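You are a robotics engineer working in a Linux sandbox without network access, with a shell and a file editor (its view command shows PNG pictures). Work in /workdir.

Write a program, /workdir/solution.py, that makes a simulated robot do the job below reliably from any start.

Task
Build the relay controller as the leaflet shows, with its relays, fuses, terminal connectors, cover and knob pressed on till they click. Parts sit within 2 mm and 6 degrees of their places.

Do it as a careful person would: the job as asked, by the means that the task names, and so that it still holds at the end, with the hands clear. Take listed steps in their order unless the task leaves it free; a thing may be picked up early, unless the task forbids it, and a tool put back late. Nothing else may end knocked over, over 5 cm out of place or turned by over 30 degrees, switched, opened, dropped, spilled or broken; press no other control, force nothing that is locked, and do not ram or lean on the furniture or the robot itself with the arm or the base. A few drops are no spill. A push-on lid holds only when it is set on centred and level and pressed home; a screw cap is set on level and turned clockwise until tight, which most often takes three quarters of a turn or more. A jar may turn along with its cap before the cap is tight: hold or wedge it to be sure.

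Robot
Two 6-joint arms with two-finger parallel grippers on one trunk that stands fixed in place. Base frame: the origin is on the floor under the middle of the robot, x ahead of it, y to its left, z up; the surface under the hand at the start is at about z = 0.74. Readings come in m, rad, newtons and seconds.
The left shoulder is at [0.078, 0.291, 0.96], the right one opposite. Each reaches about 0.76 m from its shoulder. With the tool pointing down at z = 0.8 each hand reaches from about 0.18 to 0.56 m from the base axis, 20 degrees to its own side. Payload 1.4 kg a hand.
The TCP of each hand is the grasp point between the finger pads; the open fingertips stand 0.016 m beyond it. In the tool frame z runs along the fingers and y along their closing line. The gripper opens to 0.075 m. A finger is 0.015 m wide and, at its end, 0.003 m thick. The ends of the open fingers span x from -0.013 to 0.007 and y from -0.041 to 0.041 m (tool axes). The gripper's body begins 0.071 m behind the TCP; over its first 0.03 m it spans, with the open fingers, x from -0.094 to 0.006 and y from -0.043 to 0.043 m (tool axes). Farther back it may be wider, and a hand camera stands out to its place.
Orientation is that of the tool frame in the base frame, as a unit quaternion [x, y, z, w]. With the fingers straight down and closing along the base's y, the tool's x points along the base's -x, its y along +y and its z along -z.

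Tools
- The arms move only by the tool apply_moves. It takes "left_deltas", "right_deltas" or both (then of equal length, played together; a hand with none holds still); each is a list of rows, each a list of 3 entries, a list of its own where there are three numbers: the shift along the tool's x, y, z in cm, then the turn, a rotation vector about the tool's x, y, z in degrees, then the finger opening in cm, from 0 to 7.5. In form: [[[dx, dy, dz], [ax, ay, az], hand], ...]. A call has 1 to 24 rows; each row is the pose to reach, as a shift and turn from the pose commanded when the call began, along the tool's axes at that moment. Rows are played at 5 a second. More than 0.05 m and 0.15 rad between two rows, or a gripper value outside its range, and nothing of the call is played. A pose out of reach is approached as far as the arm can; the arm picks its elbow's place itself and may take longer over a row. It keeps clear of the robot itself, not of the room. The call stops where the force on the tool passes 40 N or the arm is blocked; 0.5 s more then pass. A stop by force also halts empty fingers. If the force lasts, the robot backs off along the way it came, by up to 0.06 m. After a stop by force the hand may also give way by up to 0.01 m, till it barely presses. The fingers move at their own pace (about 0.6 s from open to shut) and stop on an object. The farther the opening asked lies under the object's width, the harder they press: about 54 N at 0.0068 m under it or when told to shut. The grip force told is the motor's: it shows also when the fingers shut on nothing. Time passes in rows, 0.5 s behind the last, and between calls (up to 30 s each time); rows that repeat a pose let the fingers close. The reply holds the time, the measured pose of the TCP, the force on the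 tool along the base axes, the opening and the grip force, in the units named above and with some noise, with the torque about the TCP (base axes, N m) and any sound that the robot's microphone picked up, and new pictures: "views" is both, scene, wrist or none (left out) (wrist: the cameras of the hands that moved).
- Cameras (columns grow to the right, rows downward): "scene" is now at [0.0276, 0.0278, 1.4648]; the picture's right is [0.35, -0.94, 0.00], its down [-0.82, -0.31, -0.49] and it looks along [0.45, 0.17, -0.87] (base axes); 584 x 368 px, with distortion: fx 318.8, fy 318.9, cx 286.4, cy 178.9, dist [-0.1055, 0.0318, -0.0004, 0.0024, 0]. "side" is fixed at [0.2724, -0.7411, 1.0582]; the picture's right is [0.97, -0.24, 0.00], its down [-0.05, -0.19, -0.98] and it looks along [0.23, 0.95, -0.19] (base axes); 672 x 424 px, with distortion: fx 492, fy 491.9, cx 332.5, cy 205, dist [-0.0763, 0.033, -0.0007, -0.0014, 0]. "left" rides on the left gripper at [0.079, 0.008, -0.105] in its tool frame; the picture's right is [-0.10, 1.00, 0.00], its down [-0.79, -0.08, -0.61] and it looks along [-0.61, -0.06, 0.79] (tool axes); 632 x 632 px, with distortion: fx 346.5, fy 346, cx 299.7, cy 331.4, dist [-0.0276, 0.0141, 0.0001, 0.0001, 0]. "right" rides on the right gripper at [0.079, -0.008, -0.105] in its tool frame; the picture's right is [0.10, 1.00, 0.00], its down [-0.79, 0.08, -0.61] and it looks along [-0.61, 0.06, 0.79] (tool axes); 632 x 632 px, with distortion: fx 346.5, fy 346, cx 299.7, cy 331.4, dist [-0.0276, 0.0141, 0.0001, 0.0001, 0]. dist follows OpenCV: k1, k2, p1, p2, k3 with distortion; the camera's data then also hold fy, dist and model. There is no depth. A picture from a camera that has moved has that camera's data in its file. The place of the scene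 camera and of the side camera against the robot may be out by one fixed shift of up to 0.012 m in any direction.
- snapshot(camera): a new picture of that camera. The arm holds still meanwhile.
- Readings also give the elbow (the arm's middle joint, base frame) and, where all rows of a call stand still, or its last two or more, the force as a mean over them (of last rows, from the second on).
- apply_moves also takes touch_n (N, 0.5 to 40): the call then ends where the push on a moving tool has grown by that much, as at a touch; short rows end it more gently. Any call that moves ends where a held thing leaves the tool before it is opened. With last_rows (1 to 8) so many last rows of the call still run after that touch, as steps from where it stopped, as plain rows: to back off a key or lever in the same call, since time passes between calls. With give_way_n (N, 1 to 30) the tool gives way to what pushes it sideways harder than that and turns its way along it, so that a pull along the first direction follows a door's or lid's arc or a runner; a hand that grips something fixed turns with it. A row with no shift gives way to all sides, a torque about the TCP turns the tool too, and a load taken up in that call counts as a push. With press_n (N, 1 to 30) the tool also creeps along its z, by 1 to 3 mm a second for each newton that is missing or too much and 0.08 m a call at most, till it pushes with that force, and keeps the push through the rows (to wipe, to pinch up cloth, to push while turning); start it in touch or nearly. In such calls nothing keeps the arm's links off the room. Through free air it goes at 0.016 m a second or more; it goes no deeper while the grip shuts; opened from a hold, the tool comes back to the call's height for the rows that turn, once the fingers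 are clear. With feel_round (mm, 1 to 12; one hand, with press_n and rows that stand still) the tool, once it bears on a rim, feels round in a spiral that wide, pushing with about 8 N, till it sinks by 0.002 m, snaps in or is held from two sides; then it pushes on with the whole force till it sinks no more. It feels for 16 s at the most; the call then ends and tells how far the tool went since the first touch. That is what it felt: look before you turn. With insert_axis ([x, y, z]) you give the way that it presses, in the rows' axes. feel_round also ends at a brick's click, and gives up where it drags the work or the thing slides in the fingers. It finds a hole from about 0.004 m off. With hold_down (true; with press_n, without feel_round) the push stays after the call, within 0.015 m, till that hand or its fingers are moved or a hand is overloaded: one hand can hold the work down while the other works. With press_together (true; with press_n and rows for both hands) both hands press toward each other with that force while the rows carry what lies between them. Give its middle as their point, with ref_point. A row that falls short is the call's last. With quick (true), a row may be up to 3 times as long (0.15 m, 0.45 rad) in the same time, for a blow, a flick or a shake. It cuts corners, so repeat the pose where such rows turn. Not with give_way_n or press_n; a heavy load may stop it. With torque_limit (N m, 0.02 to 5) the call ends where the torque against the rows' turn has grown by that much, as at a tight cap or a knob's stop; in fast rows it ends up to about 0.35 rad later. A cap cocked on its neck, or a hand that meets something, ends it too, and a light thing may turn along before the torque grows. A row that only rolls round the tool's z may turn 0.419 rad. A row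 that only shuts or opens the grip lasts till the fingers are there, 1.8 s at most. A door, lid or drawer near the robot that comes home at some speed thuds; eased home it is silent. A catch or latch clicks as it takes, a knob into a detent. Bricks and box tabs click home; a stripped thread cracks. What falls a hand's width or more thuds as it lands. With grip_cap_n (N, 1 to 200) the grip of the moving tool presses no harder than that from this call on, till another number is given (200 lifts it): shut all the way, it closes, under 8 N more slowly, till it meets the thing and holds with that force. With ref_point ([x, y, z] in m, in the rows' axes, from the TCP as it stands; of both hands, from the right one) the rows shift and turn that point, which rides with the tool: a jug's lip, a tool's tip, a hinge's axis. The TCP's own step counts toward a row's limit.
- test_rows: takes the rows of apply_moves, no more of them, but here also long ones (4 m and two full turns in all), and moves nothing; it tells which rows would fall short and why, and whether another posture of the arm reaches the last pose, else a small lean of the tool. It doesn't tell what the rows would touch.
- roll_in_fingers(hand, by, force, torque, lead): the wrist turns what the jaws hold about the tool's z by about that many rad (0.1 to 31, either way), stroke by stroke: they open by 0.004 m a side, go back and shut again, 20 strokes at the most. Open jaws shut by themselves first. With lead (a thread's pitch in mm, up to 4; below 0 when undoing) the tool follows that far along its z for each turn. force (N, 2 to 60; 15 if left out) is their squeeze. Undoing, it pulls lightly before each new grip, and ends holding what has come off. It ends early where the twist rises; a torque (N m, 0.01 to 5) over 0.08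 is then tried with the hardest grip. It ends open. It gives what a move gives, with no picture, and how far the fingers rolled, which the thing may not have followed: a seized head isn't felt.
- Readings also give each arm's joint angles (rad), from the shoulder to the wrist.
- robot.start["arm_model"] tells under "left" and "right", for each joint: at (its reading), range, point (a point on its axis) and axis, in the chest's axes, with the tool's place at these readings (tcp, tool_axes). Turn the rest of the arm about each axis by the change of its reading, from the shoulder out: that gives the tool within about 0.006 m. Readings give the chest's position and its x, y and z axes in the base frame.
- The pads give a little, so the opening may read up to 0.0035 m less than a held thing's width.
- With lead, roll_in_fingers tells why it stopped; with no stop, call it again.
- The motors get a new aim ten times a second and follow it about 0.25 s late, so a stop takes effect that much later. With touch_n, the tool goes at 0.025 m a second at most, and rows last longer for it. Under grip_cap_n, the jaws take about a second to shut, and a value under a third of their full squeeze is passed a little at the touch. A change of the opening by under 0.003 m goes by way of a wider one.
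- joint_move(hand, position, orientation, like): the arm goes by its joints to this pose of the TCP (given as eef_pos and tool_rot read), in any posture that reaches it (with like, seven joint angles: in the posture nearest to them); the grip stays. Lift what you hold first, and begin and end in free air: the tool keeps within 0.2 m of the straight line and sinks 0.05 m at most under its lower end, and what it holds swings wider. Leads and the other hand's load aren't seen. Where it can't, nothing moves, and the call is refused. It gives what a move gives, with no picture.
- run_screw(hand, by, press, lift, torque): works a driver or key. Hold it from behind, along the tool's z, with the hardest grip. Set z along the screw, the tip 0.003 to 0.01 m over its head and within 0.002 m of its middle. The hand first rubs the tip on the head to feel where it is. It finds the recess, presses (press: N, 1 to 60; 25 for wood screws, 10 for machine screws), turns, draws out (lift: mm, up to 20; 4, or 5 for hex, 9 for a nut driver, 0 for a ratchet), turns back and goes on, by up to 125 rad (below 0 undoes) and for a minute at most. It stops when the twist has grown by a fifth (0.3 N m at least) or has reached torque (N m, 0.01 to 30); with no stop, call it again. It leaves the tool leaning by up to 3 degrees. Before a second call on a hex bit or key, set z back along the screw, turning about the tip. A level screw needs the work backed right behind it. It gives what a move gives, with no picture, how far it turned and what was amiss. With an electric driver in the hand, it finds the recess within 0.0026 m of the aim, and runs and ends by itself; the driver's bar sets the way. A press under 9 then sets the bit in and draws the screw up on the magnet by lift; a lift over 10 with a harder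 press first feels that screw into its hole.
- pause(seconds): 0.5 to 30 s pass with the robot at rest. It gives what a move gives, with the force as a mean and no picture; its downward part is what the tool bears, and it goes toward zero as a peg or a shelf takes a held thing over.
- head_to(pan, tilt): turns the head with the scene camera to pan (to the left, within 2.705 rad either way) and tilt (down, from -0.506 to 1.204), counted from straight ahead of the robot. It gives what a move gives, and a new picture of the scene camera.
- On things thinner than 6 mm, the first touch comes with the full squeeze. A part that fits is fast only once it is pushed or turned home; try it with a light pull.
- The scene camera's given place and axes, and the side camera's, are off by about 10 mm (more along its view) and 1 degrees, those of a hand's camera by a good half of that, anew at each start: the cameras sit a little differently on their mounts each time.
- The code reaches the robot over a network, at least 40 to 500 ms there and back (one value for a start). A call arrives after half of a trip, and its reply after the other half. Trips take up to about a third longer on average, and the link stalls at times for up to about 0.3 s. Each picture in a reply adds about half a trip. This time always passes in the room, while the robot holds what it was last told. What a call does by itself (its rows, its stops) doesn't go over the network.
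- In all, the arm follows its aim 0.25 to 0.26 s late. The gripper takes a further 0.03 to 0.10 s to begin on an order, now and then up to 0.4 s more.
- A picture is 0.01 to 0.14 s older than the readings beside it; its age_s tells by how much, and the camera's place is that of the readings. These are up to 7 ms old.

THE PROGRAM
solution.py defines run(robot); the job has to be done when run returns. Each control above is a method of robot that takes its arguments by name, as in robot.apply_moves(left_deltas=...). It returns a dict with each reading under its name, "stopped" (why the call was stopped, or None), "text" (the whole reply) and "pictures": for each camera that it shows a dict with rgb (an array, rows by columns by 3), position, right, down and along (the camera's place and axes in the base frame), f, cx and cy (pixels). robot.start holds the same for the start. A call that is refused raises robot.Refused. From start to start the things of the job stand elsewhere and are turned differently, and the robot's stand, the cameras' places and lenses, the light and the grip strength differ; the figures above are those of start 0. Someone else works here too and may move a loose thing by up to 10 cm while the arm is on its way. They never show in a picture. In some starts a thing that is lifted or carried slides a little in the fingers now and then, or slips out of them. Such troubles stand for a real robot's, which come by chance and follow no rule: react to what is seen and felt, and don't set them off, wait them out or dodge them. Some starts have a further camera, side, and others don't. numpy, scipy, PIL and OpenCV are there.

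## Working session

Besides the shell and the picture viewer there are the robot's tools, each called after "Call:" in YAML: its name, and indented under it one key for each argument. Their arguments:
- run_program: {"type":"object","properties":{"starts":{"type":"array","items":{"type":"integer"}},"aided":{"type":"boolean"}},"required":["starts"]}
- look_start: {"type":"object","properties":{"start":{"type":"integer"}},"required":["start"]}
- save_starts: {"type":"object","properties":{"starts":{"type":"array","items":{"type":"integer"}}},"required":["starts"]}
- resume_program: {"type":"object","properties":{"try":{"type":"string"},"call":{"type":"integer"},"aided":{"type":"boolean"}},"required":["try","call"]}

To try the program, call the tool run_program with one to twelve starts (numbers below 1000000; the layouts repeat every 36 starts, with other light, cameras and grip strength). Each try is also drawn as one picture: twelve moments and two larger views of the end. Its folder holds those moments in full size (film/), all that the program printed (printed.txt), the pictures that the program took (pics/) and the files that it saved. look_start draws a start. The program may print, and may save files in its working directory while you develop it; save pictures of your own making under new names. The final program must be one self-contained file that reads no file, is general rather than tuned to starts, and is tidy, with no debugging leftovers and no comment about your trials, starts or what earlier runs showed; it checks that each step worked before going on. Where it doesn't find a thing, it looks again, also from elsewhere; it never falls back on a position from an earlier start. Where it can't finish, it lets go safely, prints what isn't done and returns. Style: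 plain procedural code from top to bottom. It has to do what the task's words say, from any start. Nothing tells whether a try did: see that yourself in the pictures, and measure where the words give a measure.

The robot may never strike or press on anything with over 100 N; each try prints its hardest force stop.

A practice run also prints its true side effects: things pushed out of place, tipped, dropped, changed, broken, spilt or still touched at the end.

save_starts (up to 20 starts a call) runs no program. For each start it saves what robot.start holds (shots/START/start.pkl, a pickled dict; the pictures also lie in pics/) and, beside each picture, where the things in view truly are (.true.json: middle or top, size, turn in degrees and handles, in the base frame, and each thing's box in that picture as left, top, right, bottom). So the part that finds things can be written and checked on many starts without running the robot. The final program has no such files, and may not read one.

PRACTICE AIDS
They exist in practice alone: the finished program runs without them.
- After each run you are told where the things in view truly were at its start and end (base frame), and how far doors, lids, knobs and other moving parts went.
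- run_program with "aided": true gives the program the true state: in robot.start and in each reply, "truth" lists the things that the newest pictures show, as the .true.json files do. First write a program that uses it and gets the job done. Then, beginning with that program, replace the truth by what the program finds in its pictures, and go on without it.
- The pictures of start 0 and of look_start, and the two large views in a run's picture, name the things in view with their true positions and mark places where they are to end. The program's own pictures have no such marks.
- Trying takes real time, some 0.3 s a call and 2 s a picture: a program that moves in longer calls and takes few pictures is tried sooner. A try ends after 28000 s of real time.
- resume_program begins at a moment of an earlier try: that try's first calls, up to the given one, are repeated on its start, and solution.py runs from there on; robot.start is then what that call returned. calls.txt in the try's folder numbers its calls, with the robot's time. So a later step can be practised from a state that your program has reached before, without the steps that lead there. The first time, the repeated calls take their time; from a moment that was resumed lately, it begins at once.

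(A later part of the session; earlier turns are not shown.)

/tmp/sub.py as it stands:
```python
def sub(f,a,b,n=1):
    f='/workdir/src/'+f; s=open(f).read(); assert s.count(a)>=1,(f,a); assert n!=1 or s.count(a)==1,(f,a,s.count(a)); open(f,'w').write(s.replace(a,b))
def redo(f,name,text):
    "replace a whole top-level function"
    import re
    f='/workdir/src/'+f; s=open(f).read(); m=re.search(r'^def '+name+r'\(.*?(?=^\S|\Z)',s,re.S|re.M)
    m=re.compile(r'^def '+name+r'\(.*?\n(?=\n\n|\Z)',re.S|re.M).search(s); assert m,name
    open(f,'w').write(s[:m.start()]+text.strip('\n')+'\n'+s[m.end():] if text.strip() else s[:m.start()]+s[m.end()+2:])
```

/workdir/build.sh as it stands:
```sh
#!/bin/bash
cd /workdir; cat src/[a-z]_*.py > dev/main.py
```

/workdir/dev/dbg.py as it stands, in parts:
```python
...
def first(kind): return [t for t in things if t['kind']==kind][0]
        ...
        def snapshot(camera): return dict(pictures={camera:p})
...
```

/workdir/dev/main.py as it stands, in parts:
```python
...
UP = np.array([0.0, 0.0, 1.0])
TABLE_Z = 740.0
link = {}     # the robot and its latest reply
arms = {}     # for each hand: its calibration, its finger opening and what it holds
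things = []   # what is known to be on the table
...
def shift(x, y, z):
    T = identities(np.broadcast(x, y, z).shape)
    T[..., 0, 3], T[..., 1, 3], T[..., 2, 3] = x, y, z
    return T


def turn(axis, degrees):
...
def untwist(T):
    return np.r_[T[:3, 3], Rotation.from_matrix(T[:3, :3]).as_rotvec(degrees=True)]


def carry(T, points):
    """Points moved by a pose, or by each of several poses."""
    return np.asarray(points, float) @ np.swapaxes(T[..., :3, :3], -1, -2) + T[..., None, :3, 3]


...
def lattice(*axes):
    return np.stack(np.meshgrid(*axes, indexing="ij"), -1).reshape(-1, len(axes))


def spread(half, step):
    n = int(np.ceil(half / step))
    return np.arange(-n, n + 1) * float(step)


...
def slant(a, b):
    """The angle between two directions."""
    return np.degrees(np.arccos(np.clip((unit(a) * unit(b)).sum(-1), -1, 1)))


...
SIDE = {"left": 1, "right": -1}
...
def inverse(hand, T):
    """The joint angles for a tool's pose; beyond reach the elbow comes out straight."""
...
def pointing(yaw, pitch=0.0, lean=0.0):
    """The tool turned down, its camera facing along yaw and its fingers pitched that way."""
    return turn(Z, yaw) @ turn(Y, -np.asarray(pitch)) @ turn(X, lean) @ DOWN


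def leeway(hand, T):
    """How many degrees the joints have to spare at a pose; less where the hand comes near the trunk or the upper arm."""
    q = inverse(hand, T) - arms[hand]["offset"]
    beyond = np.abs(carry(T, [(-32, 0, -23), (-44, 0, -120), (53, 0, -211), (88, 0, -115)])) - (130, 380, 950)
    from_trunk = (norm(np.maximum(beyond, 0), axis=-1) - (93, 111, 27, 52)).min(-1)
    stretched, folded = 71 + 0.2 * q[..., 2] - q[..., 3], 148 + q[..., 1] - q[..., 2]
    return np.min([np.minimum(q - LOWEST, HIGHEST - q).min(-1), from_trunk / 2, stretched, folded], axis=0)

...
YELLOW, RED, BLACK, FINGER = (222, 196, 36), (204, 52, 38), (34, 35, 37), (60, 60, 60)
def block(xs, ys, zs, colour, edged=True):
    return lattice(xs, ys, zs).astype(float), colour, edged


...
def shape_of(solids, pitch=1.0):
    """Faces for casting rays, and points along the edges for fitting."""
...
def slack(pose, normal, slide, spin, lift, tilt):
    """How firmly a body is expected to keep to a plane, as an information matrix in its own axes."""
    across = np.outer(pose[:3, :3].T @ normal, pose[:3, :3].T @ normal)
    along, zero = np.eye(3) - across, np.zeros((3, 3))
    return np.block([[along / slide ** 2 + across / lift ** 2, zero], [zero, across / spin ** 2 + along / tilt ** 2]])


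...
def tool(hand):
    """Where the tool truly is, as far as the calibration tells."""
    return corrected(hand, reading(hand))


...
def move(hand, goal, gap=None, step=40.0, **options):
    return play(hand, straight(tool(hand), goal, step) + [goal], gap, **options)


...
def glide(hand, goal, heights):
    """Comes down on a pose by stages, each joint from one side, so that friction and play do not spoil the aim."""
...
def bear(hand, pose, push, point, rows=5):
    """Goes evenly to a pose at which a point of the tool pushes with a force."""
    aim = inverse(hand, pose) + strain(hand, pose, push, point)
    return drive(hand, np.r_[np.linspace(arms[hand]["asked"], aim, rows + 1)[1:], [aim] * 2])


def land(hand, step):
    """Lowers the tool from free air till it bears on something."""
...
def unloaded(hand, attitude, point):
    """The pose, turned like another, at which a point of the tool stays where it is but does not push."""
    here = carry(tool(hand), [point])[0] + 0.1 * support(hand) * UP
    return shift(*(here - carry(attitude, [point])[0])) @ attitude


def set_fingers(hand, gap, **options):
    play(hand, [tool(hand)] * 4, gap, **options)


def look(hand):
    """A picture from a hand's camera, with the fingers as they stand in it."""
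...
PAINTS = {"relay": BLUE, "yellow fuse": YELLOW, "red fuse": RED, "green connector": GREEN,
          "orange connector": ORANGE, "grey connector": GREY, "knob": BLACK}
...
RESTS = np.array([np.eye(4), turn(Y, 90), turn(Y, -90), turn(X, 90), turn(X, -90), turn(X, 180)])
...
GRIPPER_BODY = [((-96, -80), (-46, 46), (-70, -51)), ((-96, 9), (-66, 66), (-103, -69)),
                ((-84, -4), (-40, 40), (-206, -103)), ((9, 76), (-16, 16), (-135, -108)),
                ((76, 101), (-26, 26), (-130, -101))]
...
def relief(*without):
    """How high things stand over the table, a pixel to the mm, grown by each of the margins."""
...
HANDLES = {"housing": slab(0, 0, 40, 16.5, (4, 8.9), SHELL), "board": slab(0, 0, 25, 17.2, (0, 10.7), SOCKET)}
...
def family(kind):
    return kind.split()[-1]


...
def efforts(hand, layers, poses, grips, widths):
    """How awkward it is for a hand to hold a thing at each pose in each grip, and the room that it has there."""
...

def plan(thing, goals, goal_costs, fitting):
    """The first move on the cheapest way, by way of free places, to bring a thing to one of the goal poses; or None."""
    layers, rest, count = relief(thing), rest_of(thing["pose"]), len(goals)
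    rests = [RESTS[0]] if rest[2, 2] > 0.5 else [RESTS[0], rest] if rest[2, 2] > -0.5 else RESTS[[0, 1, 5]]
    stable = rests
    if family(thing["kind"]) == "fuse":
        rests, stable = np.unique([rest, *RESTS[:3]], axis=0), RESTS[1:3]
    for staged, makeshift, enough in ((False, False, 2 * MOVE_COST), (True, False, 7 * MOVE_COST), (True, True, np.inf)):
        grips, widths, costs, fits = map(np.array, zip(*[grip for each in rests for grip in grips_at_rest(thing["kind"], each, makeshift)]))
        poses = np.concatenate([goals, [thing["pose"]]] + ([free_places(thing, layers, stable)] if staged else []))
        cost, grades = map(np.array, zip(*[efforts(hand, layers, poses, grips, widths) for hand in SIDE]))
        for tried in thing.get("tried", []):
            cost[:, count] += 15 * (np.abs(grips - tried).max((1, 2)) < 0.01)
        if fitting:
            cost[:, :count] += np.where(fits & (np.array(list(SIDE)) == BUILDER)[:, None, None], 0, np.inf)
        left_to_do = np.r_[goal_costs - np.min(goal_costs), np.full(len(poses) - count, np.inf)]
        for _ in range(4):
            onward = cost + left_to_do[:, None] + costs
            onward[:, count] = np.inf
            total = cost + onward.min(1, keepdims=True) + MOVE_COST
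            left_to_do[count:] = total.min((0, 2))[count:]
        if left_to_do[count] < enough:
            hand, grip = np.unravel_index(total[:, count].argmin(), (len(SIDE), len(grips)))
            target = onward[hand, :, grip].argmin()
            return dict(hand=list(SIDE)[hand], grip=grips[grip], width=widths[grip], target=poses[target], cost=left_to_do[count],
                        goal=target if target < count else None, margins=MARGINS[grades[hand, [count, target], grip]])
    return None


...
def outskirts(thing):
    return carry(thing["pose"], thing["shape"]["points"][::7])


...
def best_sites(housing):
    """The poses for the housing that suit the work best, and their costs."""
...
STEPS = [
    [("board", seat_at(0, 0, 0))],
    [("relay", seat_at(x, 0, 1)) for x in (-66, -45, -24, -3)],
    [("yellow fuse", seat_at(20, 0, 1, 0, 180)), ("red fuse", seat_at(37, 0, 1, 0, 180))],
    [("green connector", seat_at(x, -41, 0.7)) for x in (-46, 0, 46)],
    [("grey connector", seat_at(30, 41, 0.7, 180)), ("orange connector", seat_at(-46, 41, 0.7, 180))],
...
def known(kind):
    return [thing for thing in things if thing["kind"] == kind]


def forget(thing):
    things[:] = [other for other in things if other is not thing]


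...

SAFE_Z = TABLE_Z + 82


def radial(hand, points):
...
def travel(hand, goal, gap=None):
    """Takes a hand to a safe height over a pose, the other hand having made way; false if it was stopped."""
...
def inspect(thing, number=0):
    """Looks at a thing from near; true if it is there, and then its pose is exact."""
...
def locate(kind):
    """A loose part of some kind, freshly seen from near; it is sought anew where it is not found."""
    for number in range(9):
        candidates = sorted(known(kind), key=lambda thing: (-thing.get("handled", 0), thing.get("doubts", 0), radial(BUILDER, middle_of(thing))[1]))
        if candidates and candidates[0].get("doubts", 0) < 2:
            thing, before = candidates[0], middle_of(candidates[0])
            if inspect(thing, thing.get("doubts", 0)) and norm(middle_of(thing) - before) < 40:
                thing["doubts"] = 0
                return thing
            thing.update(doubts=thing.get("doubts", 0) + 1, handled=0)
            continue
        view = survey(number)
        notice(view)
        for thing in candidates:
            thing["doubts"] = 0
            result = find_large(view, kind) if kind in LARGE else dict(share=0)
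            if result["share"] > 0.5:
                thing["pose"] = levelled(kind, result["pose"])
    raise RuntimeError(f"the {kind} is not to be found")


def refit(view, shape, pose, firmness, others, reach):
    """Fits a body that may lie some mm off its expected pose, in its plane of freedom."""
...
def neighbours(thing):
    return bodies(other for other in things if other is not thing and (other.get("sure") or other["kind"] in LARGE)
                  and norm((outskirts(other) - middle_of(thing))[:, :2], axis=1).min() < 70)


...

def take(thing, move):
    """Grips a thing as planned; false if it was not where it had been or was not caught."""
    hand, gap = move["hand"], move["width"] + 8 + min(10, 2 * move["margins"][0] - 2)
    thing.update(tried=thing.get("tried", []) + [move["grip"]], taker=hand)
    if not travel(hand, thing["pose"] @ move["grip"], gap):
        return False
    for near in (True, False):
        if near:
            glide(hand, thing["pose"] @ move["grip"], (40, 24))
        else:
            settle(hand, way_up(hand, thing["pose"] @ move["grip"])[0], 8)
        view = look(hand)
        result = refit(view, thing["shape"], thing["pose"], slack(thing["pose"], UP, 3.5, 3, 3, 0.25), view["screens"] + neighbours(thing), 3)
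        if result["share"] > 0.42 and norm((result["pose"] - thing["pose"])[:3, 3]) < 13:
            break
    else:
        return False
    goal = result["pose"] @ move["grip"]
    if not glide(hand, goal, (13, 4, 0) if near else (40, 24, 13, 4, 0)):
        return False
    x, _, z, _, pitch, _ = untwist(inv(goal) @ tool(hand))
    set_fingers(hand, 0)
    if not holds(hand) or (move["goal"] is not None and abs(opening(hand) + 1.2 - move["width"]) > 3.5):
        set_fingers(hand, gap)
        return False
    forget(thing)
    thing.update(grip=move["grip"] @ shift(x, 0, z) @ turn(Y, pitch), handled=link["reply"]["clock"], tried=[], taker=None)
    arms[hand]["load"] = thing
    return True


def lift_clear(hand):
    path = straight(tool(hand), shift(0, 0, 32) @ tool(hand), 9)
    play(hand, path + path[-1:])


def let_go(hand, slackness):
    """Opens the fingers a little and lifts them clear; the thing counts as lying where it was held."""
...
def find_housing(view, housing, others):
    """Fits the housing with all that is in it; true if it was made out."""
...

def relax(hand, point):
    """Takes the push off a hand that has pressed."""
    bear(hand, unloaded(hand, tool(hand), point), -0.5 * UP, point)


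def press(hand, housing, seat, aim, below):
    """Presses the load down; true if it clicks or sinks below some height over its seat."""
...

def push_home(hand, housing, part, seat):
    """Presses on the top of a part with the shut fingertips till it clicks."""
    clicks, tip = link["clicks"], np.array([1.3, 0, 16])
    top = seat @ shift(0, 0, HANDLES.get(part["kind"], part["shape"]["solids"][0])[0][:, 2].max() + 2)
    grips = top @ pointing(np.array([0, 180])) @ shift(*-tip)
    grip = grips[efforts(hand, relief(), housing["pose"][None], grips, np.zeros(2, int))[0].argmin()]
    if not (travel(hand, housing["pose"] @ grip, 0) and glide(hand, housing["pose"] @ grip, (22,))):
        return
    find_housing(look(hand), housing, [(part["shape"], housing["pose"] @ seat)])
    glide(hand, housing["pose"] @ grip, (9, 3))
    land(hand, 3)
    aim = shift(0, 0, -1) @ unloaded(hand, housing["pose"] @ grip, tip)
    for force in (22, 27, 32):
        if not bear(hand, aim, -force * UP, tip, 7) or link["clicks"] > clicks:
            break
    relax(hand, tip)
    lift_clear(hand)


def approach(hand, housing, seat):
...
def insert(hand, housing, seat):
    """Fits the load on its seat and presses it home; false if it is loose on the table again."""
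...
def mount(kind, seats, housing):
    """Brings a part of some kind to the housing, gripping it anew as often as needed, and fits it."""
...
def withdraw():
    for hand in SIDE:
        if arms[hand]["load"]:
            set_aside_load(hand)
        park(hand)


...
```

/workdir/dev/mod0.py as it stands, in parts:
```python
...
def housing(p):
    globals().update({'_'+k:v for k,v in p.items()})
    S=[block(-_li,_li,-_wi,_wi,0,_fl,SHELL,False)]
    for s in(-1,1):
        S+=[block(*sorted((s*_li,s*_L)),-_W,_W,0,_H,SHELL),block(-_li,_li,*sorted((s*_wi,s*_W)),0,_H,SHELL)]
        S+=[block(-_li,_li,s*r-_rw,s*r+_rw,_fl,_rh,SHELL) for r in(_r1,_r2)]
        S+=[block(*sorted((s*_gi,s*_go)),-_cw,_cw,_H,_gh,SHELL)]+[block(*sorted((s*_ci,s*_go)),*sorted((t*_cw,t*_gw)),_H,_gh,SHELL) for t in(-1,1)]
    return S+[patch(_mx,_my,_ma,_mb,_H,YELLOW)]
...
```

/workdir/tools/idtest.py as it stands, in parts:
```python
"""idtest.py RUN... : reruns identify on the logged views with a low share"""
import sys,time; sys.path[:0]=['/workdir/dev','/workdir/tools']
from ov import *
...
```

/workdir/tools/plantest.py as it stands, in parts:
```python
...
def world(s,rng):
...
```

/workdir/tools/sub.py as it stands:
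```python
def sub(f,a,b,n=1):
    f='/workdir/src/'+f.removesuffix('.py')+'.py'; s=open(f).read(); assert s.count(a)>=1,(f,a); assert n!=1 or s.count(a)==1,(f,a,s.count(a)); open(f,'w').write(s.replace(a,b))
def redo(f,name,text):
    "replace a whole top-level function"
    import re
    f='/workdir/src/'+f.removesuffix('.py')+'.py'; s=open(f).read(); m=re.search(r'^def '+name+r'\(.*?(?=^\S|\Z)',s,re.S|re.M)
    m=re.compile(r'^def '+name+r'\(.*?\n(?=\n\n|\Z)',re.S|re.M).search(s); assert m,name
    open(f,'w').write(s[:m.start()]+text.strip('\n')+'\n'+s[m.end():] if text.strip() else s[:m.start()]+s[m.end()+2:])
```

```bash
cd /workdir; export OMP_NUM_THREADS=1; cat > /tmp/e.py <<'E'
import sys; sys.path.insert(0,'/workdir/tools')
from sub import *
sub('k_hands','''if inspect(thing, thing.get("doubts", 0)) and''','''if inspect(thing, thing.get("doubts", 0) + len(thing.get("tried", []))) and''')
sub('h_plan','''    stable = rests
    if family(thing["kind"]) == "fuse":
        rests, stable = np.unique([rest, *RESTS[:3]], axis=0), RESTS[1:3]
''','''    stable = rests
    if family(thing["kind"]) == "fuse":
        rests, stable = np.unique([rest, *RESTS[:3]], axis=0), RESTS[0 if stuck_in(thing) else 1:3]
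''')
sub('h_plan','''        if fitting:
            cost[:, :count] +=''','''        for tray in stuck_in(thing):   # the other hand needs the greater part of the tray
            cost[:, count] += np.where(np.array(list(SIDE.values())) * (thing["pose"] - tray["pose"])[1, 3] > 0, 0, np.inf)[:, None]
        if fitting:
            cost[:, :count] +=''')
sub('h_plan','''def plan(''','''def stuck_in(thing):
    """The tray, in a list, if a small part stands upright in it and may stick there."""
    upright = thing["kind"] in PAINTS and thing["pose"][2, 2] > 0.9
    return [tray for tray in known("tray") if upright and
            (np.abs(carry(inv(tray["pose"]), outskirts(thing))[:, :2]) < tray["shape"]["high"][:2] - 4).all(1).any()]


def plan(''')
sub('k_hands','''        result = refit(view, thing["shape"], thing["pose"], slack(thing["pose"], UP, 3.5, 3, 3, 0.25), view["screens"] + neighbours(thing), 3)
''','''        firmness = slack(thing["pose"], UP, *((6, 3, 8, 0.25) if trays else (3.5, 3, 3, 0.25)))
        result = refit(view, thing["shape"], thing["pose"], firmness, view["screens"] + neighbours(thing), 3)
''')
sub('k_hands','''    thing.update(tried=thing.get("tried", []) + [move["grip"]], taker=hand)
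''','''    trays = stuck_in(thing)
    thing.update(tried=thing.get("tried", []) + [move["grip"]], taker=hand)
''')
sub('k_hands','''    arms[hand]["load"] = thing
    return True
''','''    arms[hand]["load"] = thing
    for tray in trays:
        pull_out(hand, tray)
    return True
''')
sub('k_hands','''def take(''','''def pull_out(hand, tray):
    """Pulls the load out of the tray, which the other hand holds down with its fingertips."""
    helper, = set(SIDE) - {hand}
    x, y, yaw, pitch = lattice(spread(90, 15), spread(75, 15), np.arange(0, 360, 30), [0, 18, 35]).T
    poses = shift(x, y, tray["shape"]["high"][2]) @ pointing(yaw, pitch) @ shift(*-FINGERTIP)
    body = shape_of([block(*(np.array(box) + (-22, 22)), FINGER) for box in GRIPPER_BODY], 50)
    things.append(dict(kind="hand", shape=body, pose=tool(hand)))
    cost = efforts(helper, relief(), tray["pose"][None], poses, np.zeros(len(poses), int))[0][0]
    away = (tray["pose"] @ poses - things.pop()["pose"])[:, :2, 3]
    cost += np.where(away[:, 1] * SIDE[helper] > 50, norm(away, axis=1) / 3, np.inf)
    pose, arms[helper]["parked"] = tray["pose"] @ poses[cost.argmin()], False
    if not (np.isfinite(cost.min()) and fly(helper, pose, 0) and glide(helper, pose, (22, 9, 3))):
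        let_go(hand, 10)
        raise RuntimeError("the tray cannot be held down")
    land(helper, 3)
    bear(helper, unloaded(helper, pose, FINGERTIP), -24 * UP, FINGERTIP, 8)
    arms[hand]["asked"] = inverse(hand, tool(hand))
    for force in (5, 10, 15, 20):
        bear(hand, PULL[0] if force > 5 else PULL.append(tool(hand)) or PULL[0], force * UP, 0 * UP, 6)
        print(force, tool(hand)[:3, 3], link["reply"][hand + "_force"], link["reply"][helper + "_force"], tool(helper)[:3, 3])
        look(helper)
    relax(helper, FINGERTIP)
    lift_clear(helper)


PULL = []


def take(''')
sub('k_hands','''SAFE_Z = TABLE_Z + 82
''','''SAFE_Z = TABLE_Z + 82
FINGERTIP = np.array([1.3, 0, 16])   # in the tool's frame
''')
s=open('/workdir/src/l_fit.py').read()
redo('l_fit','relax','')
sub('d_motion','''def set_fingers(''','''def relax(hand, point):
    """Takes the push off a hand that has pressed."""
    bear(hand, unloaded(hand, tool(hand), point), -0.5 * UP, point)


def set_fingers(''')
redo('l_fit','push_home','''
def push_home(hand, housing, part, seat):
    """Presses on the top of a part with the shut fingertips till it clicks."""
    clicks = link["clicks"]
    top = seat @ shift(0, 0, HANDLES.get(part["kind"], part["shape"]["solids"][0])[0][:, 2].max() + 2)
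    grips = top @ pointing(np.array([0, 180])) @ shift(*-FINGERTIP)
    grip = grips[efforts(hand, relief(), housing["pose"][None], grips, np.zeros(2, int))[0].argmin()]
    if not (travel(hand, housing["pose"] @ grip, 0) and glide(hand, housing["pose"] @ grip, (22,))):
        return
    find_housing(look(hand), housing, [(part["shape"], housing["pose"] @ seat)])
    glide(hand, housing["pose"] @ grip, (9, 3))
    land(hand, 3)
    aim = shift(0, 0, -1) @ unloaded(hand, housing["pose"] @ grip, FINGERTIP)
    for force in (22, 27, 32):
        if not bear(hand, aim, -force * UP, FINGERTIP, 7) or link["clicks"] > clicks:
            break
    relax(hand, FINGERTIP)
    lift_clear(hand)
''')
E
python /tmp/e.py; ./build.sh; python tools/plantest.py 29; cat > /tmp/t.py <<'E'
import sys; sys.path[:0]=['/workdir/dev','/workdir/tools']
from plantest import *
import main as M
np.set_printoptions(precision=1,suppress=True,linewidth=200)
world(29,np.random.default_rng(29));t=first('yellow fuse');H=first('housing');H['pose']=best_sites(H)[0][0]
p=plan(t,H['pose']@STEPS[2][0][1],np.zeros(2),True);T=t['pose']@p['grip'];print(p['hand'],p['width'],T,leeway('left',T))
M.tool=lambda h:T;forget(t)
def fly(h,pose,g): print(pose,slant(pose[:3,2],-UP),leeway(h,pose),carry(pose,[FINGERTIP]));sys.exit()
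M.fly=fly
M.pull_out('left',first('tray'))
E
time python /tmp/t.py; ls runs/031_start137/state* | tr '\n' ' '
```

```text
29 23 4s site 13 150022 hou:l0 boa:l0 rel:l20l0 rel:l45l0 rel:r0l0 rel:r12l0 yel:l32l0 red:r20l47 gre:l0 gre:l32l0 gre:l0 gre:r32l0 ora:l0 cov:l0 kno:l0
left 29 [[ -0.8   0.    0.5 436. ]
 [  0.    1.    0.  -98. ]
 [ -0.5   0.   -0.8 777. ]
 [  0.    0.    0.    1. ]] 31.97841915939003
runs/031_start137/state222.pkl runs/031_start137/state306.pkl runs/031_start137/state371.pkl runs/031_start137/state41.pkl runs/031_start137/state441.pkl runs/031_start137/state62.pkl runs/031_start137/state93.pkl Traceback (most recent call last):
  File "/tmp/t.py", line 10, in <module>
    M.pull_out('left',first('tray'))
    ~~~~~~~~~~^^^^^^^^^^^^^^^^^^^^^^
  File "/workdir/dev/main.py", line 1521, in pull_out
    let_go(hand, 10)
    ~~~~~~^^^^^^^^^^
  File "/workdir/dev/main.py", line 1579, in let_go
    thing, arms[hand]["load"] = arms[hand]["load"], None
                                ~~~~~~~~~~^^^^^^^^
KeyError: 'load'

real	0m1.399s
user	0m1.250s
sys	0m0.139s
```

```bash
cd /workdir; export OMP_NUM_THREADS=1; sed -i 's#poses = shift(x, y, tray\["shape"\]\["high"\]\[2\]) @#poses = shift(x, y, tray["shape"]["high"][2] + 2) @#' src/k_hands.py; ./build.sh; python /tmp/t.py; cat > solution.py <<'E'
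import sys; sys.path.insert(0,'/workdir/dev')
import wrap
def then(robot):
    M=wrap.M
    M.mount(*M.STEPS[0][0],M.known('housing')[0]);M.withdraw()
def run(robot): wrap.run(robot,resume=('031_start137',441),then=then)
E
```

```text
left 29 [[ -0.8   0.    0.5 436. ]
 [  0.    1.    0.  -98. ]
 [ -0.5   0.   -0.8 777. ]
 [  0.    0.    0.    1. ]] 31.97841915939003
[[  -1.     0.     0.   431.3]
 [   0.     1.     0.  -260. ]
 [   0.     0.    -1.   771. ]
 [   0.     0.     0.     1. ]] 0.00011459665254114654 40.561267353070406 [[ 430. -260.  755.]]
```

```bash
cd /workdir; export OMP_NUM_THREADS=1; sed -i 's#np.arange(0, 360, 30), \[0, 18, 35\]).T#np.arange(0, 360, 30), [0, 35, 48, -35]).T#; s#norm(away, axis=1) / 3, np.inf#norm(away, axis=1) / 1.5, np.inf#; s#lattice(spread(90, 15), spread(75, 15),#lattice(spread(90, 10), spread(80, 20),#; s#away = (tray\["pose"\] @ poses - things.pop()\["pose"\])\[:, :2, 3\]#away = (carry(tray["pose"] @ poses, [FINGERTIP]) - carry(things.pop()["pose"], [FINGERTIP]))[:, 0, :2]#' src/k_hands.py; ./build.sh; time python /tmp/t.py
```

```text
left 29 [[ -0.8   0.    0.5 436. ]
 [  0.    1.    0.  -98. ]
 [ -0.5   0.   -0.8 777. ]
 [  0.    0.    0.    1. ]] 31.97841915939003
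[[  -0.     1.    -0.   450. ]
 [   0.8    0.     0.6 -220.2]
 [   0.6    0.    -0.8  767.4]
 [   0.     0.     0.     1. ]] 35.000000000163645 36.207436280827594 [[ 450. -210.  755.]]
real	0m1.309s
user	0m1.145s
sys	0m0.159s
```

Call:
resume_program:
  try: "031_start137"
  call: 441
  aided: true

```text
start 137: the program ran to its end; ended at 995 s after 66 calls; force stops 1, the hardest at 40 N; side effects: none; picture: runs/037_start137/film.png
truly, at the start (base frame, m): grey controller housing middle [0.441, 0.105, 0.751], turned -98.0 degrees; green controller board middle [0.356, 0.436, 0.768], turned -114.0 degrees; blue plug-in relay middle [0.541, 0.091, 0.756], turned -71.0 degrees; blue plug-in relay middle [0.583, 0.01, 0.756], turned -66.0 degrees; blue plug-in relay middle [0.288, -0.216, 0.756], turned 25.0 degrees; blue plug-in relay middle [0.273, -0.271, 0.756], turned -94.0 degrees; yellow blade fuse middle [0.443, -0.098, 0.761], turned 180.0 degrees; red blade fuse middle [0.541, -0.052, 0.744], turned -142.0 degrees; green terminal connector middle [0.335, 0.166, 0.752], turned 138.0 degrees; green terminal connector middle [0.294, -0.065, 0.752], turned 71.0 degrees; green terminal connector middle [0.536, 0.027, 0.752], turned -161.0 degrees; orange terminal connector middle [0.263, -0.105, 0.752], turned -164.0 degrees; grey terminal connector middle [0.611, -0.306, 0.752], turned 173.0 degrees; grey controller cover middle [0.492, 0.367, 0.758], turned -93.0 degrees; black knob middle [0.594, 0.356, 0.748], turned -36.0 degrees; white parts tray middle [0.43, -0.2, 0.746], turned -90.0 degrees
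truly, at the end (base frame, m): grey controller housing middle [0.39, 0.074, 0.751], turned 54.0 degrees; green controller board middle [0.39, 0.074, 0.777], turned 54.0 degrees; blue plug-in relay middle [0.351, 0.021, 0.768], turned 53.0 degrees; blue plug-in relay middle [0.376, 0.055, 0.768], turned 54.0 degrees; blue plug-in relay middle [0.363, 0.037, 0.768], turned 54.0 degrees; blue plug-in relay middle [0.388, 0.071, 0.768], turned 53.0 degrees; yellow blade fuse middle [0.431, 0.454, 0.809], turned -120.0 degrees; red blade fuse middle [0.512, 0.137, 0.744], turned -9.0 degrees; green terminal connector middle [0.335, 0.166, 0.752], turned 138.0 degrees; green terminal connector middle [0.294, -0.065, 0.752], turned 71.0 degrees; green terminal connector middle [0.522, 0.266, 0.752], turned -99.0 degrees; orange terminal connector middle [0.263, -0.105, 0.752], turned -164.0 degrees; grey terminal connector middle [0.611, -0.306, 0.752], turned 173.0 degrees; grey controller cover middle [0.457, 0.417, 0.758], turned -91.0 degrees; black knob middle [0.569, 0.393, 0.748], turned -27.0 degrees; white parts tray middle [0.509, 0.39, 0.778], turned -31.0 degrees
5 [441.6 -96.6 782.9] [-0.8, 1.6, -4.0] [0.9, -0.3, 22.1] [ 448.6 -212.3  764. ]
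10 [443.1 -96.5 784.7] [0.6, -0.6, -5.4] [1.1, -0.1, 21.6] [ 448.6 -212.3  764. ]
15 [441.2 -95.8 782.6] [-0.6, -0.6, 1.3] [0.9, 0.3, -0.5] [ 449.6 -204.5  777.1]
20 [445.6 -92.4 812.7] [0.4, -0.7, -1.5] [0.8, -0.3, -0.3] [ 456.8 -209.7  788.3]

  File "solution.py", line 5, in then
    M.mount(*M.STEPS[0][0],M.known('housing')[0]);M.withdraw()
    ~~~~~~~^^^^^^^^^^^^^^^^^^^^^^^^^^^^^^^^^^^^^^
  File "/workdir/dev/wrap.py", line 88, in g
    log('CHECKPOINT',S['n']);r=f(*a);S['done']+=n=='mount'
                               ~^^^^
  File "/workdir/dev/wrap.py", line 56, in g
    try: r=f(*a,**k)
           ~^^^^^^^^
  File "/workdir/dev/main.py", line 1867, in mount
    part = locate(kind)
  File "/workdir/dev/wrap.py", line 56, in g
    try: r=f(*a,**k)
           ~^^^^^^^^
  File "/workdir/dev/main.py", line 1486, in locate
    raise RuntimeError(f"the {kind} is not to be found")
RuntimeError: the yellow fuse is not to be found

calls 507 clock 995.1 cpu 19
```

```bash
cd /workdir; export OMP_NUM_THREADS=1; python tools/lg.py 037_start137 -v | grep -v "fit view\|notice" | cut -c1-260 | head -30; sed -n 1,45p runs/037_start137/moves.txt | cut -c1-150
```

```text
442 CHECKPOINT 442
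442 mount yellow fuse
442 locate yellow fuse
442 inspect <yellow fuse (458.1,-122.8,740.0 y0.0)> 0
446 identify view446 yellow fuse 0.92 (441.3,-92.6,741.3 y-179.0 t1.5) ['10.40', '10.40', '9.70']
446 = False
446 inspect <yellow fuse (440.9,-92.8,740.0 y-179.0)> 0
451 identify view451 yellow fuse 0.71 (444.0,-100.7,748.5 y-179.4 t2.2) ['10.61', '10.61', '10.40']
451 = True
451 = <yellow fuse (443.7,-100.1,753.0 y-179.4)>
451 plan <yellow fuse (443.7,-100.1,753.0 y-179.4)> -> [left w9 grip[-25.1 -25.1 -87.4]@[ 0.  -4.2 31.1] ->(391.0,466.0,740.0 y-120.0) cost 79 goal None margins [10 10]]
451 take <yellow fuse (443.7,-100.1,753.0 y-179.4)>
473 !! {'stopped': 'stopped in row 8 (left hand): the arm was blocked; the commanded pose is now the measured one'} [-0.6 -0.6  1.3]
475 !! {'stopped': 'stopped in row 8 (left hand): the arm was blocked; the commanded pose is now the measured one'} [ 0.4 -0.7 -1.5]
478 = True
478 put left (391.0,466.0,740.0 y-120.0) 10
486 !! {'stopped': 'stopped in row 4 (left hand): the force on the tool passed its limit at 40 N (the readings are from after the stop); the commanded pose is now the measured one'} [-0.4 -1.2  
488 let_go  -> <yellow fuse (414.8,460.4,780.3 y-120.2 t7.1)>
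488 = True
488 locate yellow fuse
488 inspect <yellow fuse (391.0,466.0,740.0 y-120.0)> 0
491 identify view491 relay 0.08 (436.9,477.2,753.8 y-6.7 rest4 t0.5) ['2.48', '2.46', '2.42']
491 = False
491 inspect <yellow fuse (481.9,482.5,740.0 y0.0)> 0
493 identify view493 yellow fuse 0.20 (441.1,489.4,758.9 y-120.1 rest1 t3.7) ['2.92', '2.92', '2.55']
493 identify view493 relay 0.05 (447.3,500.7,739.7 y89.8 t0.7) ['3.23', '3.21', '3.16']
493 = False
493 inspect <yellow fuse (436.5,475.0,740.0 y0.0)> 0
495 identify view495 yellow fuse 0.12 (472.9,463.7,756.7 y-127.2 rest3 t3.7) ['2.59', '2.59', '2.56']
495 identify view495 relay 0.14 (414.6,503.0,755.2 y89.0 rest3 t1.0) ['2.85', '2.79', '2.78']
443 857.6 left rows 4 F[ 0.1  0.7 -0.1] gap 38.0 pos [381.5  66.3 839.4] 
444 862.4 left rows 21 F[ 0.7  0.8 -0.7] gap 74.6 pos [ 118.7  566.6 1005.1] 
445 867.5 right rows 22 F[-0.9 -0.5 -0.2] gap 75.0 pos [ 454.4 -130.7  842.6] 
447 873.6 right rows 22 F[-0.2 -1.4 -0.5] gap 75.0 pos [ 109.6 -562.2 1002.2] 
448 879.0 left rows 24 F[ 1.3 -1.1  0.8] gap 74.6 pos [492.6  56.1 871.7] 
449 881.1 left rows 7 F[-0.6  0.6  0.6] gap 74.6 pos [418.7 -89.6 843.9] 
450 882.1 left rows 2 F[-0.6  0.9  0.2] gap 74.6 pos [424.2 -94.8 843.8] 
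452 887.0 left rows 11 F[ 0.4  0.6 -0.5] gap 27.1 pos [426.9 -94.4 842.1] 
453 888.0 left rows 2 F[-2.6  0.9  0.2] gap 27.1 pos [ 443.8 -110.3  841.3] 
454 890.5 left rows 9 F[ 0.   0.2 -0.3] gap 27.1 pos [ 442.8 -113.   829.1] 
455 893.1 left rows 10 F[0.3 0.3 0.1] gap 27.1 pos [ 441.2 -112.6  812.4] 
457 896.0 left rows 9 F[-0.3  0.8  0.9] gap 27.1 pos [ 440.2 -112.3  798.4] 
458 897.8 left rows 6 F[-1.5  0.7  0.2] gap 27.1 pos [ 440.4 -113.6  789. ] 
459 899.4 left rows 4 F[ 5.1 -3.5  0.1] gap 27.1 pos [ 440.9 -114.1  788.8] 
460 901.1 left rows 4 F[-0.2 -1.   0.7] gap 7.9 pos [ 441.5 -112.5  786.8] 
461 906.0 right rows 18 F[-0.5 -0.3  0.3] gap 0.1 pos [ 455.8 -210.9  843. ] 
462 908.7 right rows 10 F[ 0.6 -0.5  0.3] gap 0.1 pos [ 454.4 -211.6  788.9] 
463 911.1 right rows 9 F[-0.6  0.   0.1] gap 0.1 pos [ 453.5 -213.2  773.2] 
464 912.6 right rows 4 F[-0.5  0.8  0.8] gap 0.1 pos [ 455.3 -214.3  769.7] 
465 914.0 right rows 4 F[-2.   0.   1.2] gap 0.1 pos [ 455.8 -214.2  769.4] 
466 915.5 right rows 4 F[-1.7 -0.2  2.3] gap 0.1 pos [ 455.9 -213.7  769.4] 
467 916.9 right rows 4 F[-2.3  0.6  4. ] gap 0.1 pos [ 455.5 -213.7  769. ] 
468 919.6 right rows 10 F[ 0.4  0.3 21.7] gap 0.1 pos [ 454.4 -216.4  764.2] 
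469 921.8 left rows 8 F[-0.8  1.6 -4. ] gap 7.9 pos [ 442.3 -112.8  788.1] 
471 924.4 left rows 8 F[ 0.6 -0.6 -5.4] gap 7.9 pos [ 443.8 -112.7  790. ] 
473 927.5 left rows 8 F[-0.6 -0.6  1.3] gap 7.9 pos [ 441.9 -112.   787.7] {'stopped': 'stopped in row 8 (left hand): the arm was blocked; the command
475 930.6 left rows 8 F[ 0.4 -0.7 -1.5] gap 7.9 pos [ 446.3 -108.4  818.1] {'stopped': 'stopped in row 8 (left hand): the arm was blocked; the command
477 933.0 right rows 7 F[ 0.   0.8 -0.7] gap 0.1 pos [ 491.7 -216.8  891.6] 
478 934.7 right rows 5 F[0.4 1.3 0. ] gap 0.1 pos [ 492.2 -217.3  922.9] 
479 939.3 right rows 18 F[ 0.2 -1.6  0.9] gap 74.8 pos [ 110.3 -559.1 1002. ] 
480 944.8 left rows 24 F[ 0.8  0.5 -1.8] gap 7.9 pos [407.3 455.1 837.2] 
481 947.5 left rows 10 F[-2.4 -1.8  6.8] gap 7.9 pos [406.7 460.2 817.2] 
483 950.5 left rows 10 F[-4.5 -4.4 18.2] gap 7.9 pos [422.5 471.5 813.9] 
484 953.2 left rows 10 F[-10.3  -6.   34.6] gap 7.9 pos [421.1 472.4 805.6] 
485 954.6 left rows 4 F[-9.  -4.4 34.2] gap 7.9 pos [421.9 472.9 805.7] 
486 955.9 left rows 4 F[-0.4 -1.2  3.2] gap 7.9 pos [423.3 465.4 815. ] {'stopped': 'stopped in row 4 (left hand): the force on the tool passed its li
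487 957.6 left rows 4 F[-1.4 -0.9  2.9] gap 22.1 pos [425.9 467.9 815.2] 
488 959.2 left rows 5 F[-0.6  0.1 -0.1] gap 22.1 pos [421.5 470.3 833.8] 
489 960.1 left rows 1 F[ 0.   0.4 -0.9] gap 22.1 pos [421.9 469.7 839. ] 
490 963.1 left rows 12 F[ 0.1 -1.   0.5] gap 75.1 pos [403.6 465.  845.2] 
492 966.5 left rows 7 F[-1.4 -0.4 -0.3] gap 75.1 pos [491.  476.2 840.8] 
494 970.0 left rows 6 F[ 0.8 -0.2 -0.3] gap 75.1 pos [446.1 469.8 838.2] 
496 974.6 left rows 10 F[-1.6 -1.2  0.2] gap 75.1 pos [473.7 473.3 846.3] 
498 978.1 left rows 9 F[ 0.8 -0.2 -0.6] gap 75.1 pos [429.1 500.1 837.6] 
500 982.5 left rows 6 F[-1.4 -0.7 -1. ] gap 75.1 pos [468.3 469.8 846.6] 
```

View /workdir/runs/037_start137/film.png

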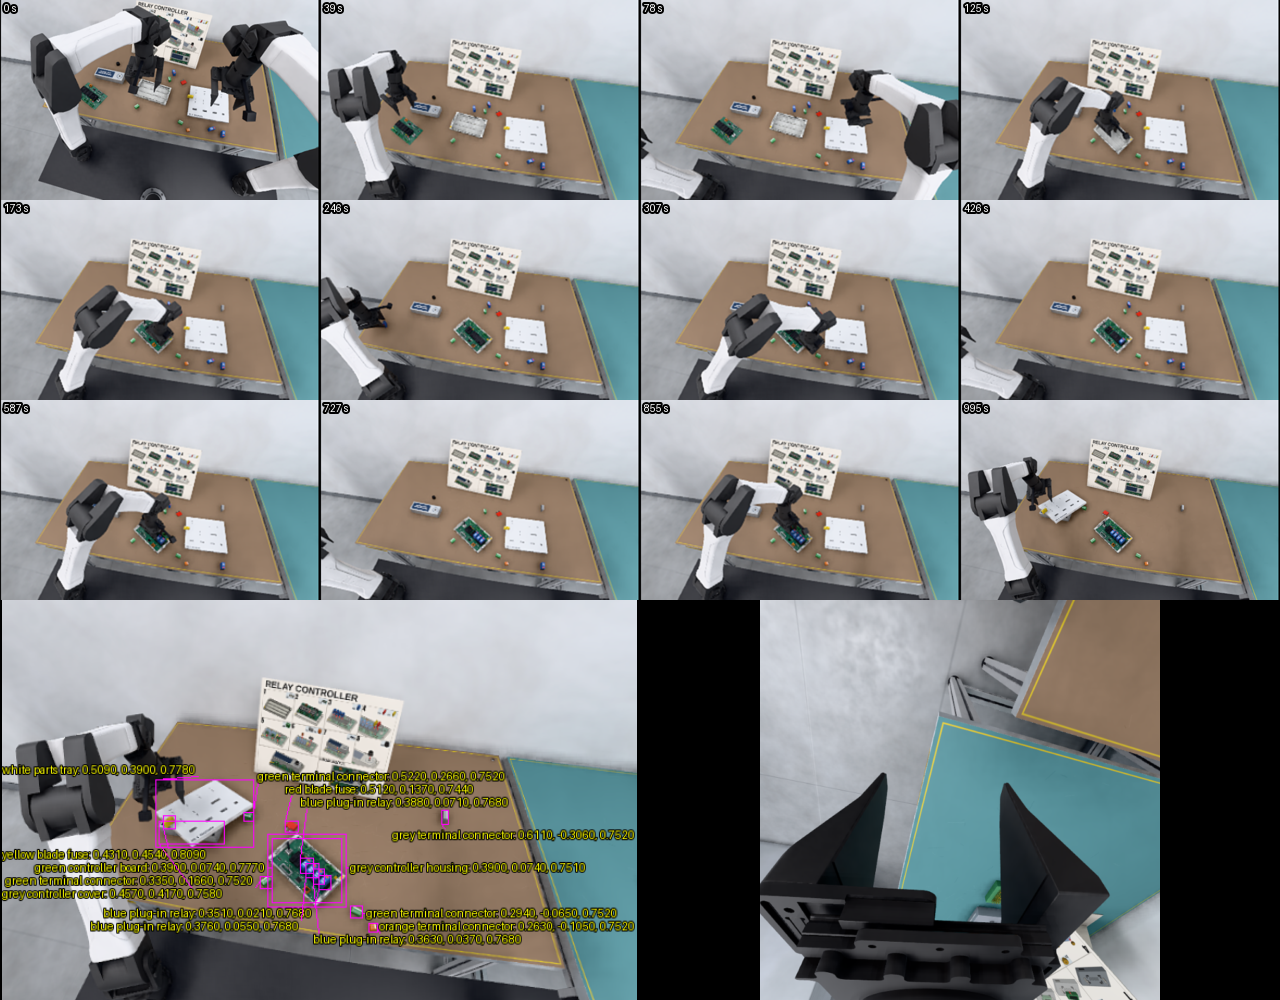

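```bash
cd /workdir; cat > solution.py <<'E'
import sys; sys.path.insert(0,'/workdir/dev')
import wrap
from main import *
def truth(robot):
    T=robot.snapshot(camera='right').get('truth',[])
    return [(t['centre'],t['yaw'],t['tilt']) for t in T if 'yellow' in t['name'] or 'tray' in t['name']]
def then(robot):
    arms['left']['gap']=0;arms['right']['gap']=0
    h='left';arms[h]['asked']=inverse(h,tool(h));start=tool(h);pivot=carry(start,[FINGERTIP])[0]-(0,0,17)
    print(truth(robot))
    for k in range(10):
        a=(-1)**k*14
        pose=shift(*pivot)@turn(X,a)@shift(*-pivot)@start
        ok=bear(h,pose,9*UP,FINGERTIP,6)
        print(a,ok,untwist(tool(h)@inv(start))[3:],carry(tool(h),[FINGERTIP])[0],link['reply']['left_force'],link['reply']['right_force'][2],truth(robot))
def run(robot): wrap.run(robot,resume=('037_start137',442),then=then)
E
```

```text
(no output)
```

Call:
resume_program:
  try: "037_start137"
  call: 468
  aided: true

```text
start 137: the program ran to its end; ended at 946 s after 22 calls; force stops 0; side effects: unit fuse yellow is still touched; picture: runs/038_start137/film.png
truly, at the start (base frame, m): grey controller housing middle [0.441, 0.105, 0.751], turned -98.0 degrees; green controller board middle [0.356, 0.436, 0.768], turned -114.0 degrees; blue plug-in relay middle [0.541, 0.091, 0.756], turned -71.0 degrees; blue plug-in relay middle [0.583, 0.01, 0.756], turned -66.0 degrees; blue plug-in relay middle [0.288, -0.216, 0.756], turned 25.0 degrees; blue plug-in relay middle [0.273, -0.271, 0.756], turned -94.0 degrees; yellow blade fuse middle [0.443, -0.098, 0.761], turned 180.0 degrees; red blade fuse middle [0.541, -0.052, 0.744], turned -142.0 degrees; green terminal connector middle [0.335, 0.166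, 0.752], turned 138.0 degrees; green terminal connector middle [0.294, -0.065, 0.752], turned 71.0 degrees; green terminal connector middle [0.536, 0.027, 0.752], turned -161.0 degrees; orange terminal connector middle [0.263, -0.105, 0.752], turned -164.0 degrees; grey terminal connector middle [0.611, -0.306, 0.752], turned 173.0 degrees; grey controller cover middle [0.492, 0.367, 0.758], turned -93.0 degrees; black knob middle [0.594, 0.356, 0.748], turned -36.0 degrees; white parts tray middle [0.43, -0.2, 0.746], turned -90.0 degrees
truly, at the end (base frame, m): grey controller housing middle [0.39, 0.074, 0.751], turned 54.0 degrees; green controller board middle [0.39, 0.074, 0.777], turned 54.0 degrees; blue plug-in relay middle [0.351, 0.021, 0.768], turned 53.0 degrees; blue plug-in relay middle [0.376, 0.055, 0.768], turned 54.0 degrees; blue plug-in relay middle [0.363, 0.037, 0.768], turned 54.0 degrees; blue plug-in relay middle [0.388, 0.071, 0.768], turned 53.0 degrees; yellow blade fuse middle [0.465, -0.128, 0.812], turned 178.0 degrees; red blade fuse middle [0.541, -0.052, 0.744], turned -142.0 degrees; green terminal connector middle [0.335, 0.166, 0.752], turned 138.0 degrees; green terminal connector middle [0.294, -0.065, 0.752], turned 71.0 degrees; green terminal connector middle [0.536, 0.027, 0.752], turned -161.0 degrees; orange terminal connector middle [0.263, -0.105, 0.752], turned -164.0 degrees; grey terminal connector middle [0.611, -0.306, 0.752], turned 173.0 degrees; grey controller cover middle [0.492, 0.367, 0.758], turned -93.0 degrees; black knob middle [0.594, 0.356, 0.748], turned -36.0 degrees; white parts tray middle [0.451, -0.216, 0.746], turned -91.0 degrees
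[([0.442, -0.098, 0.76], 180.0, 0), ([0.429, -0.2, 0.746], -90.0, 0)]
14 True [12.7 -0.   0.3] [ 444.8 -111.3  770.8] [1.2, -0.9, -5.1] 22.8 [([0.442, -0.1, 0.763], -180.0, 13), ([0.429, -0.2, 0.746], -90.0, 0)]
-14 False [-13.6   0.4   0.2] [441.1 -99.7 767.9] [-0.8, -1.0, 1.5] 0.3 [([0.442, -0.096, 0.76], 180.0, 14), ([0.429, -0.2, 0.746], -90.0, 0)]
14 True [11.3 -2.8  0.7] [ 452.5 -113.   788.5] [-4.8, 7.0, -7.5] 6.0 [([0.453, -0.105, 0.782], -180.0, 12), ([0.443, -0.204, 0.756], -89.0, 5)]
-14 True [-16.6  -3.5  -0.2] [ 458.3 -109.   785.1] [6.7, -5.4, -8.0] 4.3 [([0.457, -0.105, 0.773], 180.0, 17), ([0.446, -0.21, 0.753], -89.0, 4)]
14 True [10.2 -3.6  0.3] [ 455.9 -118.   788.3] [-1.4, 2.7, -4.4] 3.7 [([0.456, -0.11, 0.781], 180.0, 11), ([0.446, -0.209, 0.754], -89.0, 4)]
-14 True [-16.9  -3.8  -0.5] [ 457.5 -111.9  786.7] [1.9, -2.2, -5.0] 2.7 [([0.457, -0.108, 0.775], 180.0, 17), ([0.447, -0.213, 0.753], -89.0, 3)]
14 True [ 9.9 -3.7  0.4] [ 456.7 -119.5  790. ] [-3.3, 4.7, -6.6] 6.6 [([0.457, -0.112, 0.783], 180.0, 11), ([0.447, -0.211, 0.755], -89.0, 5)]
-14 True [-21.9  -5.9  -2.9] [ 464.2 -127.8  818.5] [0.6, -0.4, -1.6] 0.9 [([0.464, -0.126, 0.808], 178.0, 23), ([0.451, -0.216, 0.746], -91.0, 0)]
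14 True [ 8.1 -5.2  0.5] [ 459.6 -125.9  815.4] [-3.8, 4.3, -0.1] 1.1 [([0.46, -0.118, 0.81], 180.0, 10), ([0.451, -0.216, 0.746], -91.0, 0)]
-14 True [-22.5  -6.5  -2.9] [ 465.1 -130.   823. ] [1.3, 0.1, -0.2] -0.6 [([0.465, -0.128, 0.812], 178.0, 23), ([0.451, -0.216, 0.746], -91.0, 0)]
calls 464 clock 946.2 cpu 1
```

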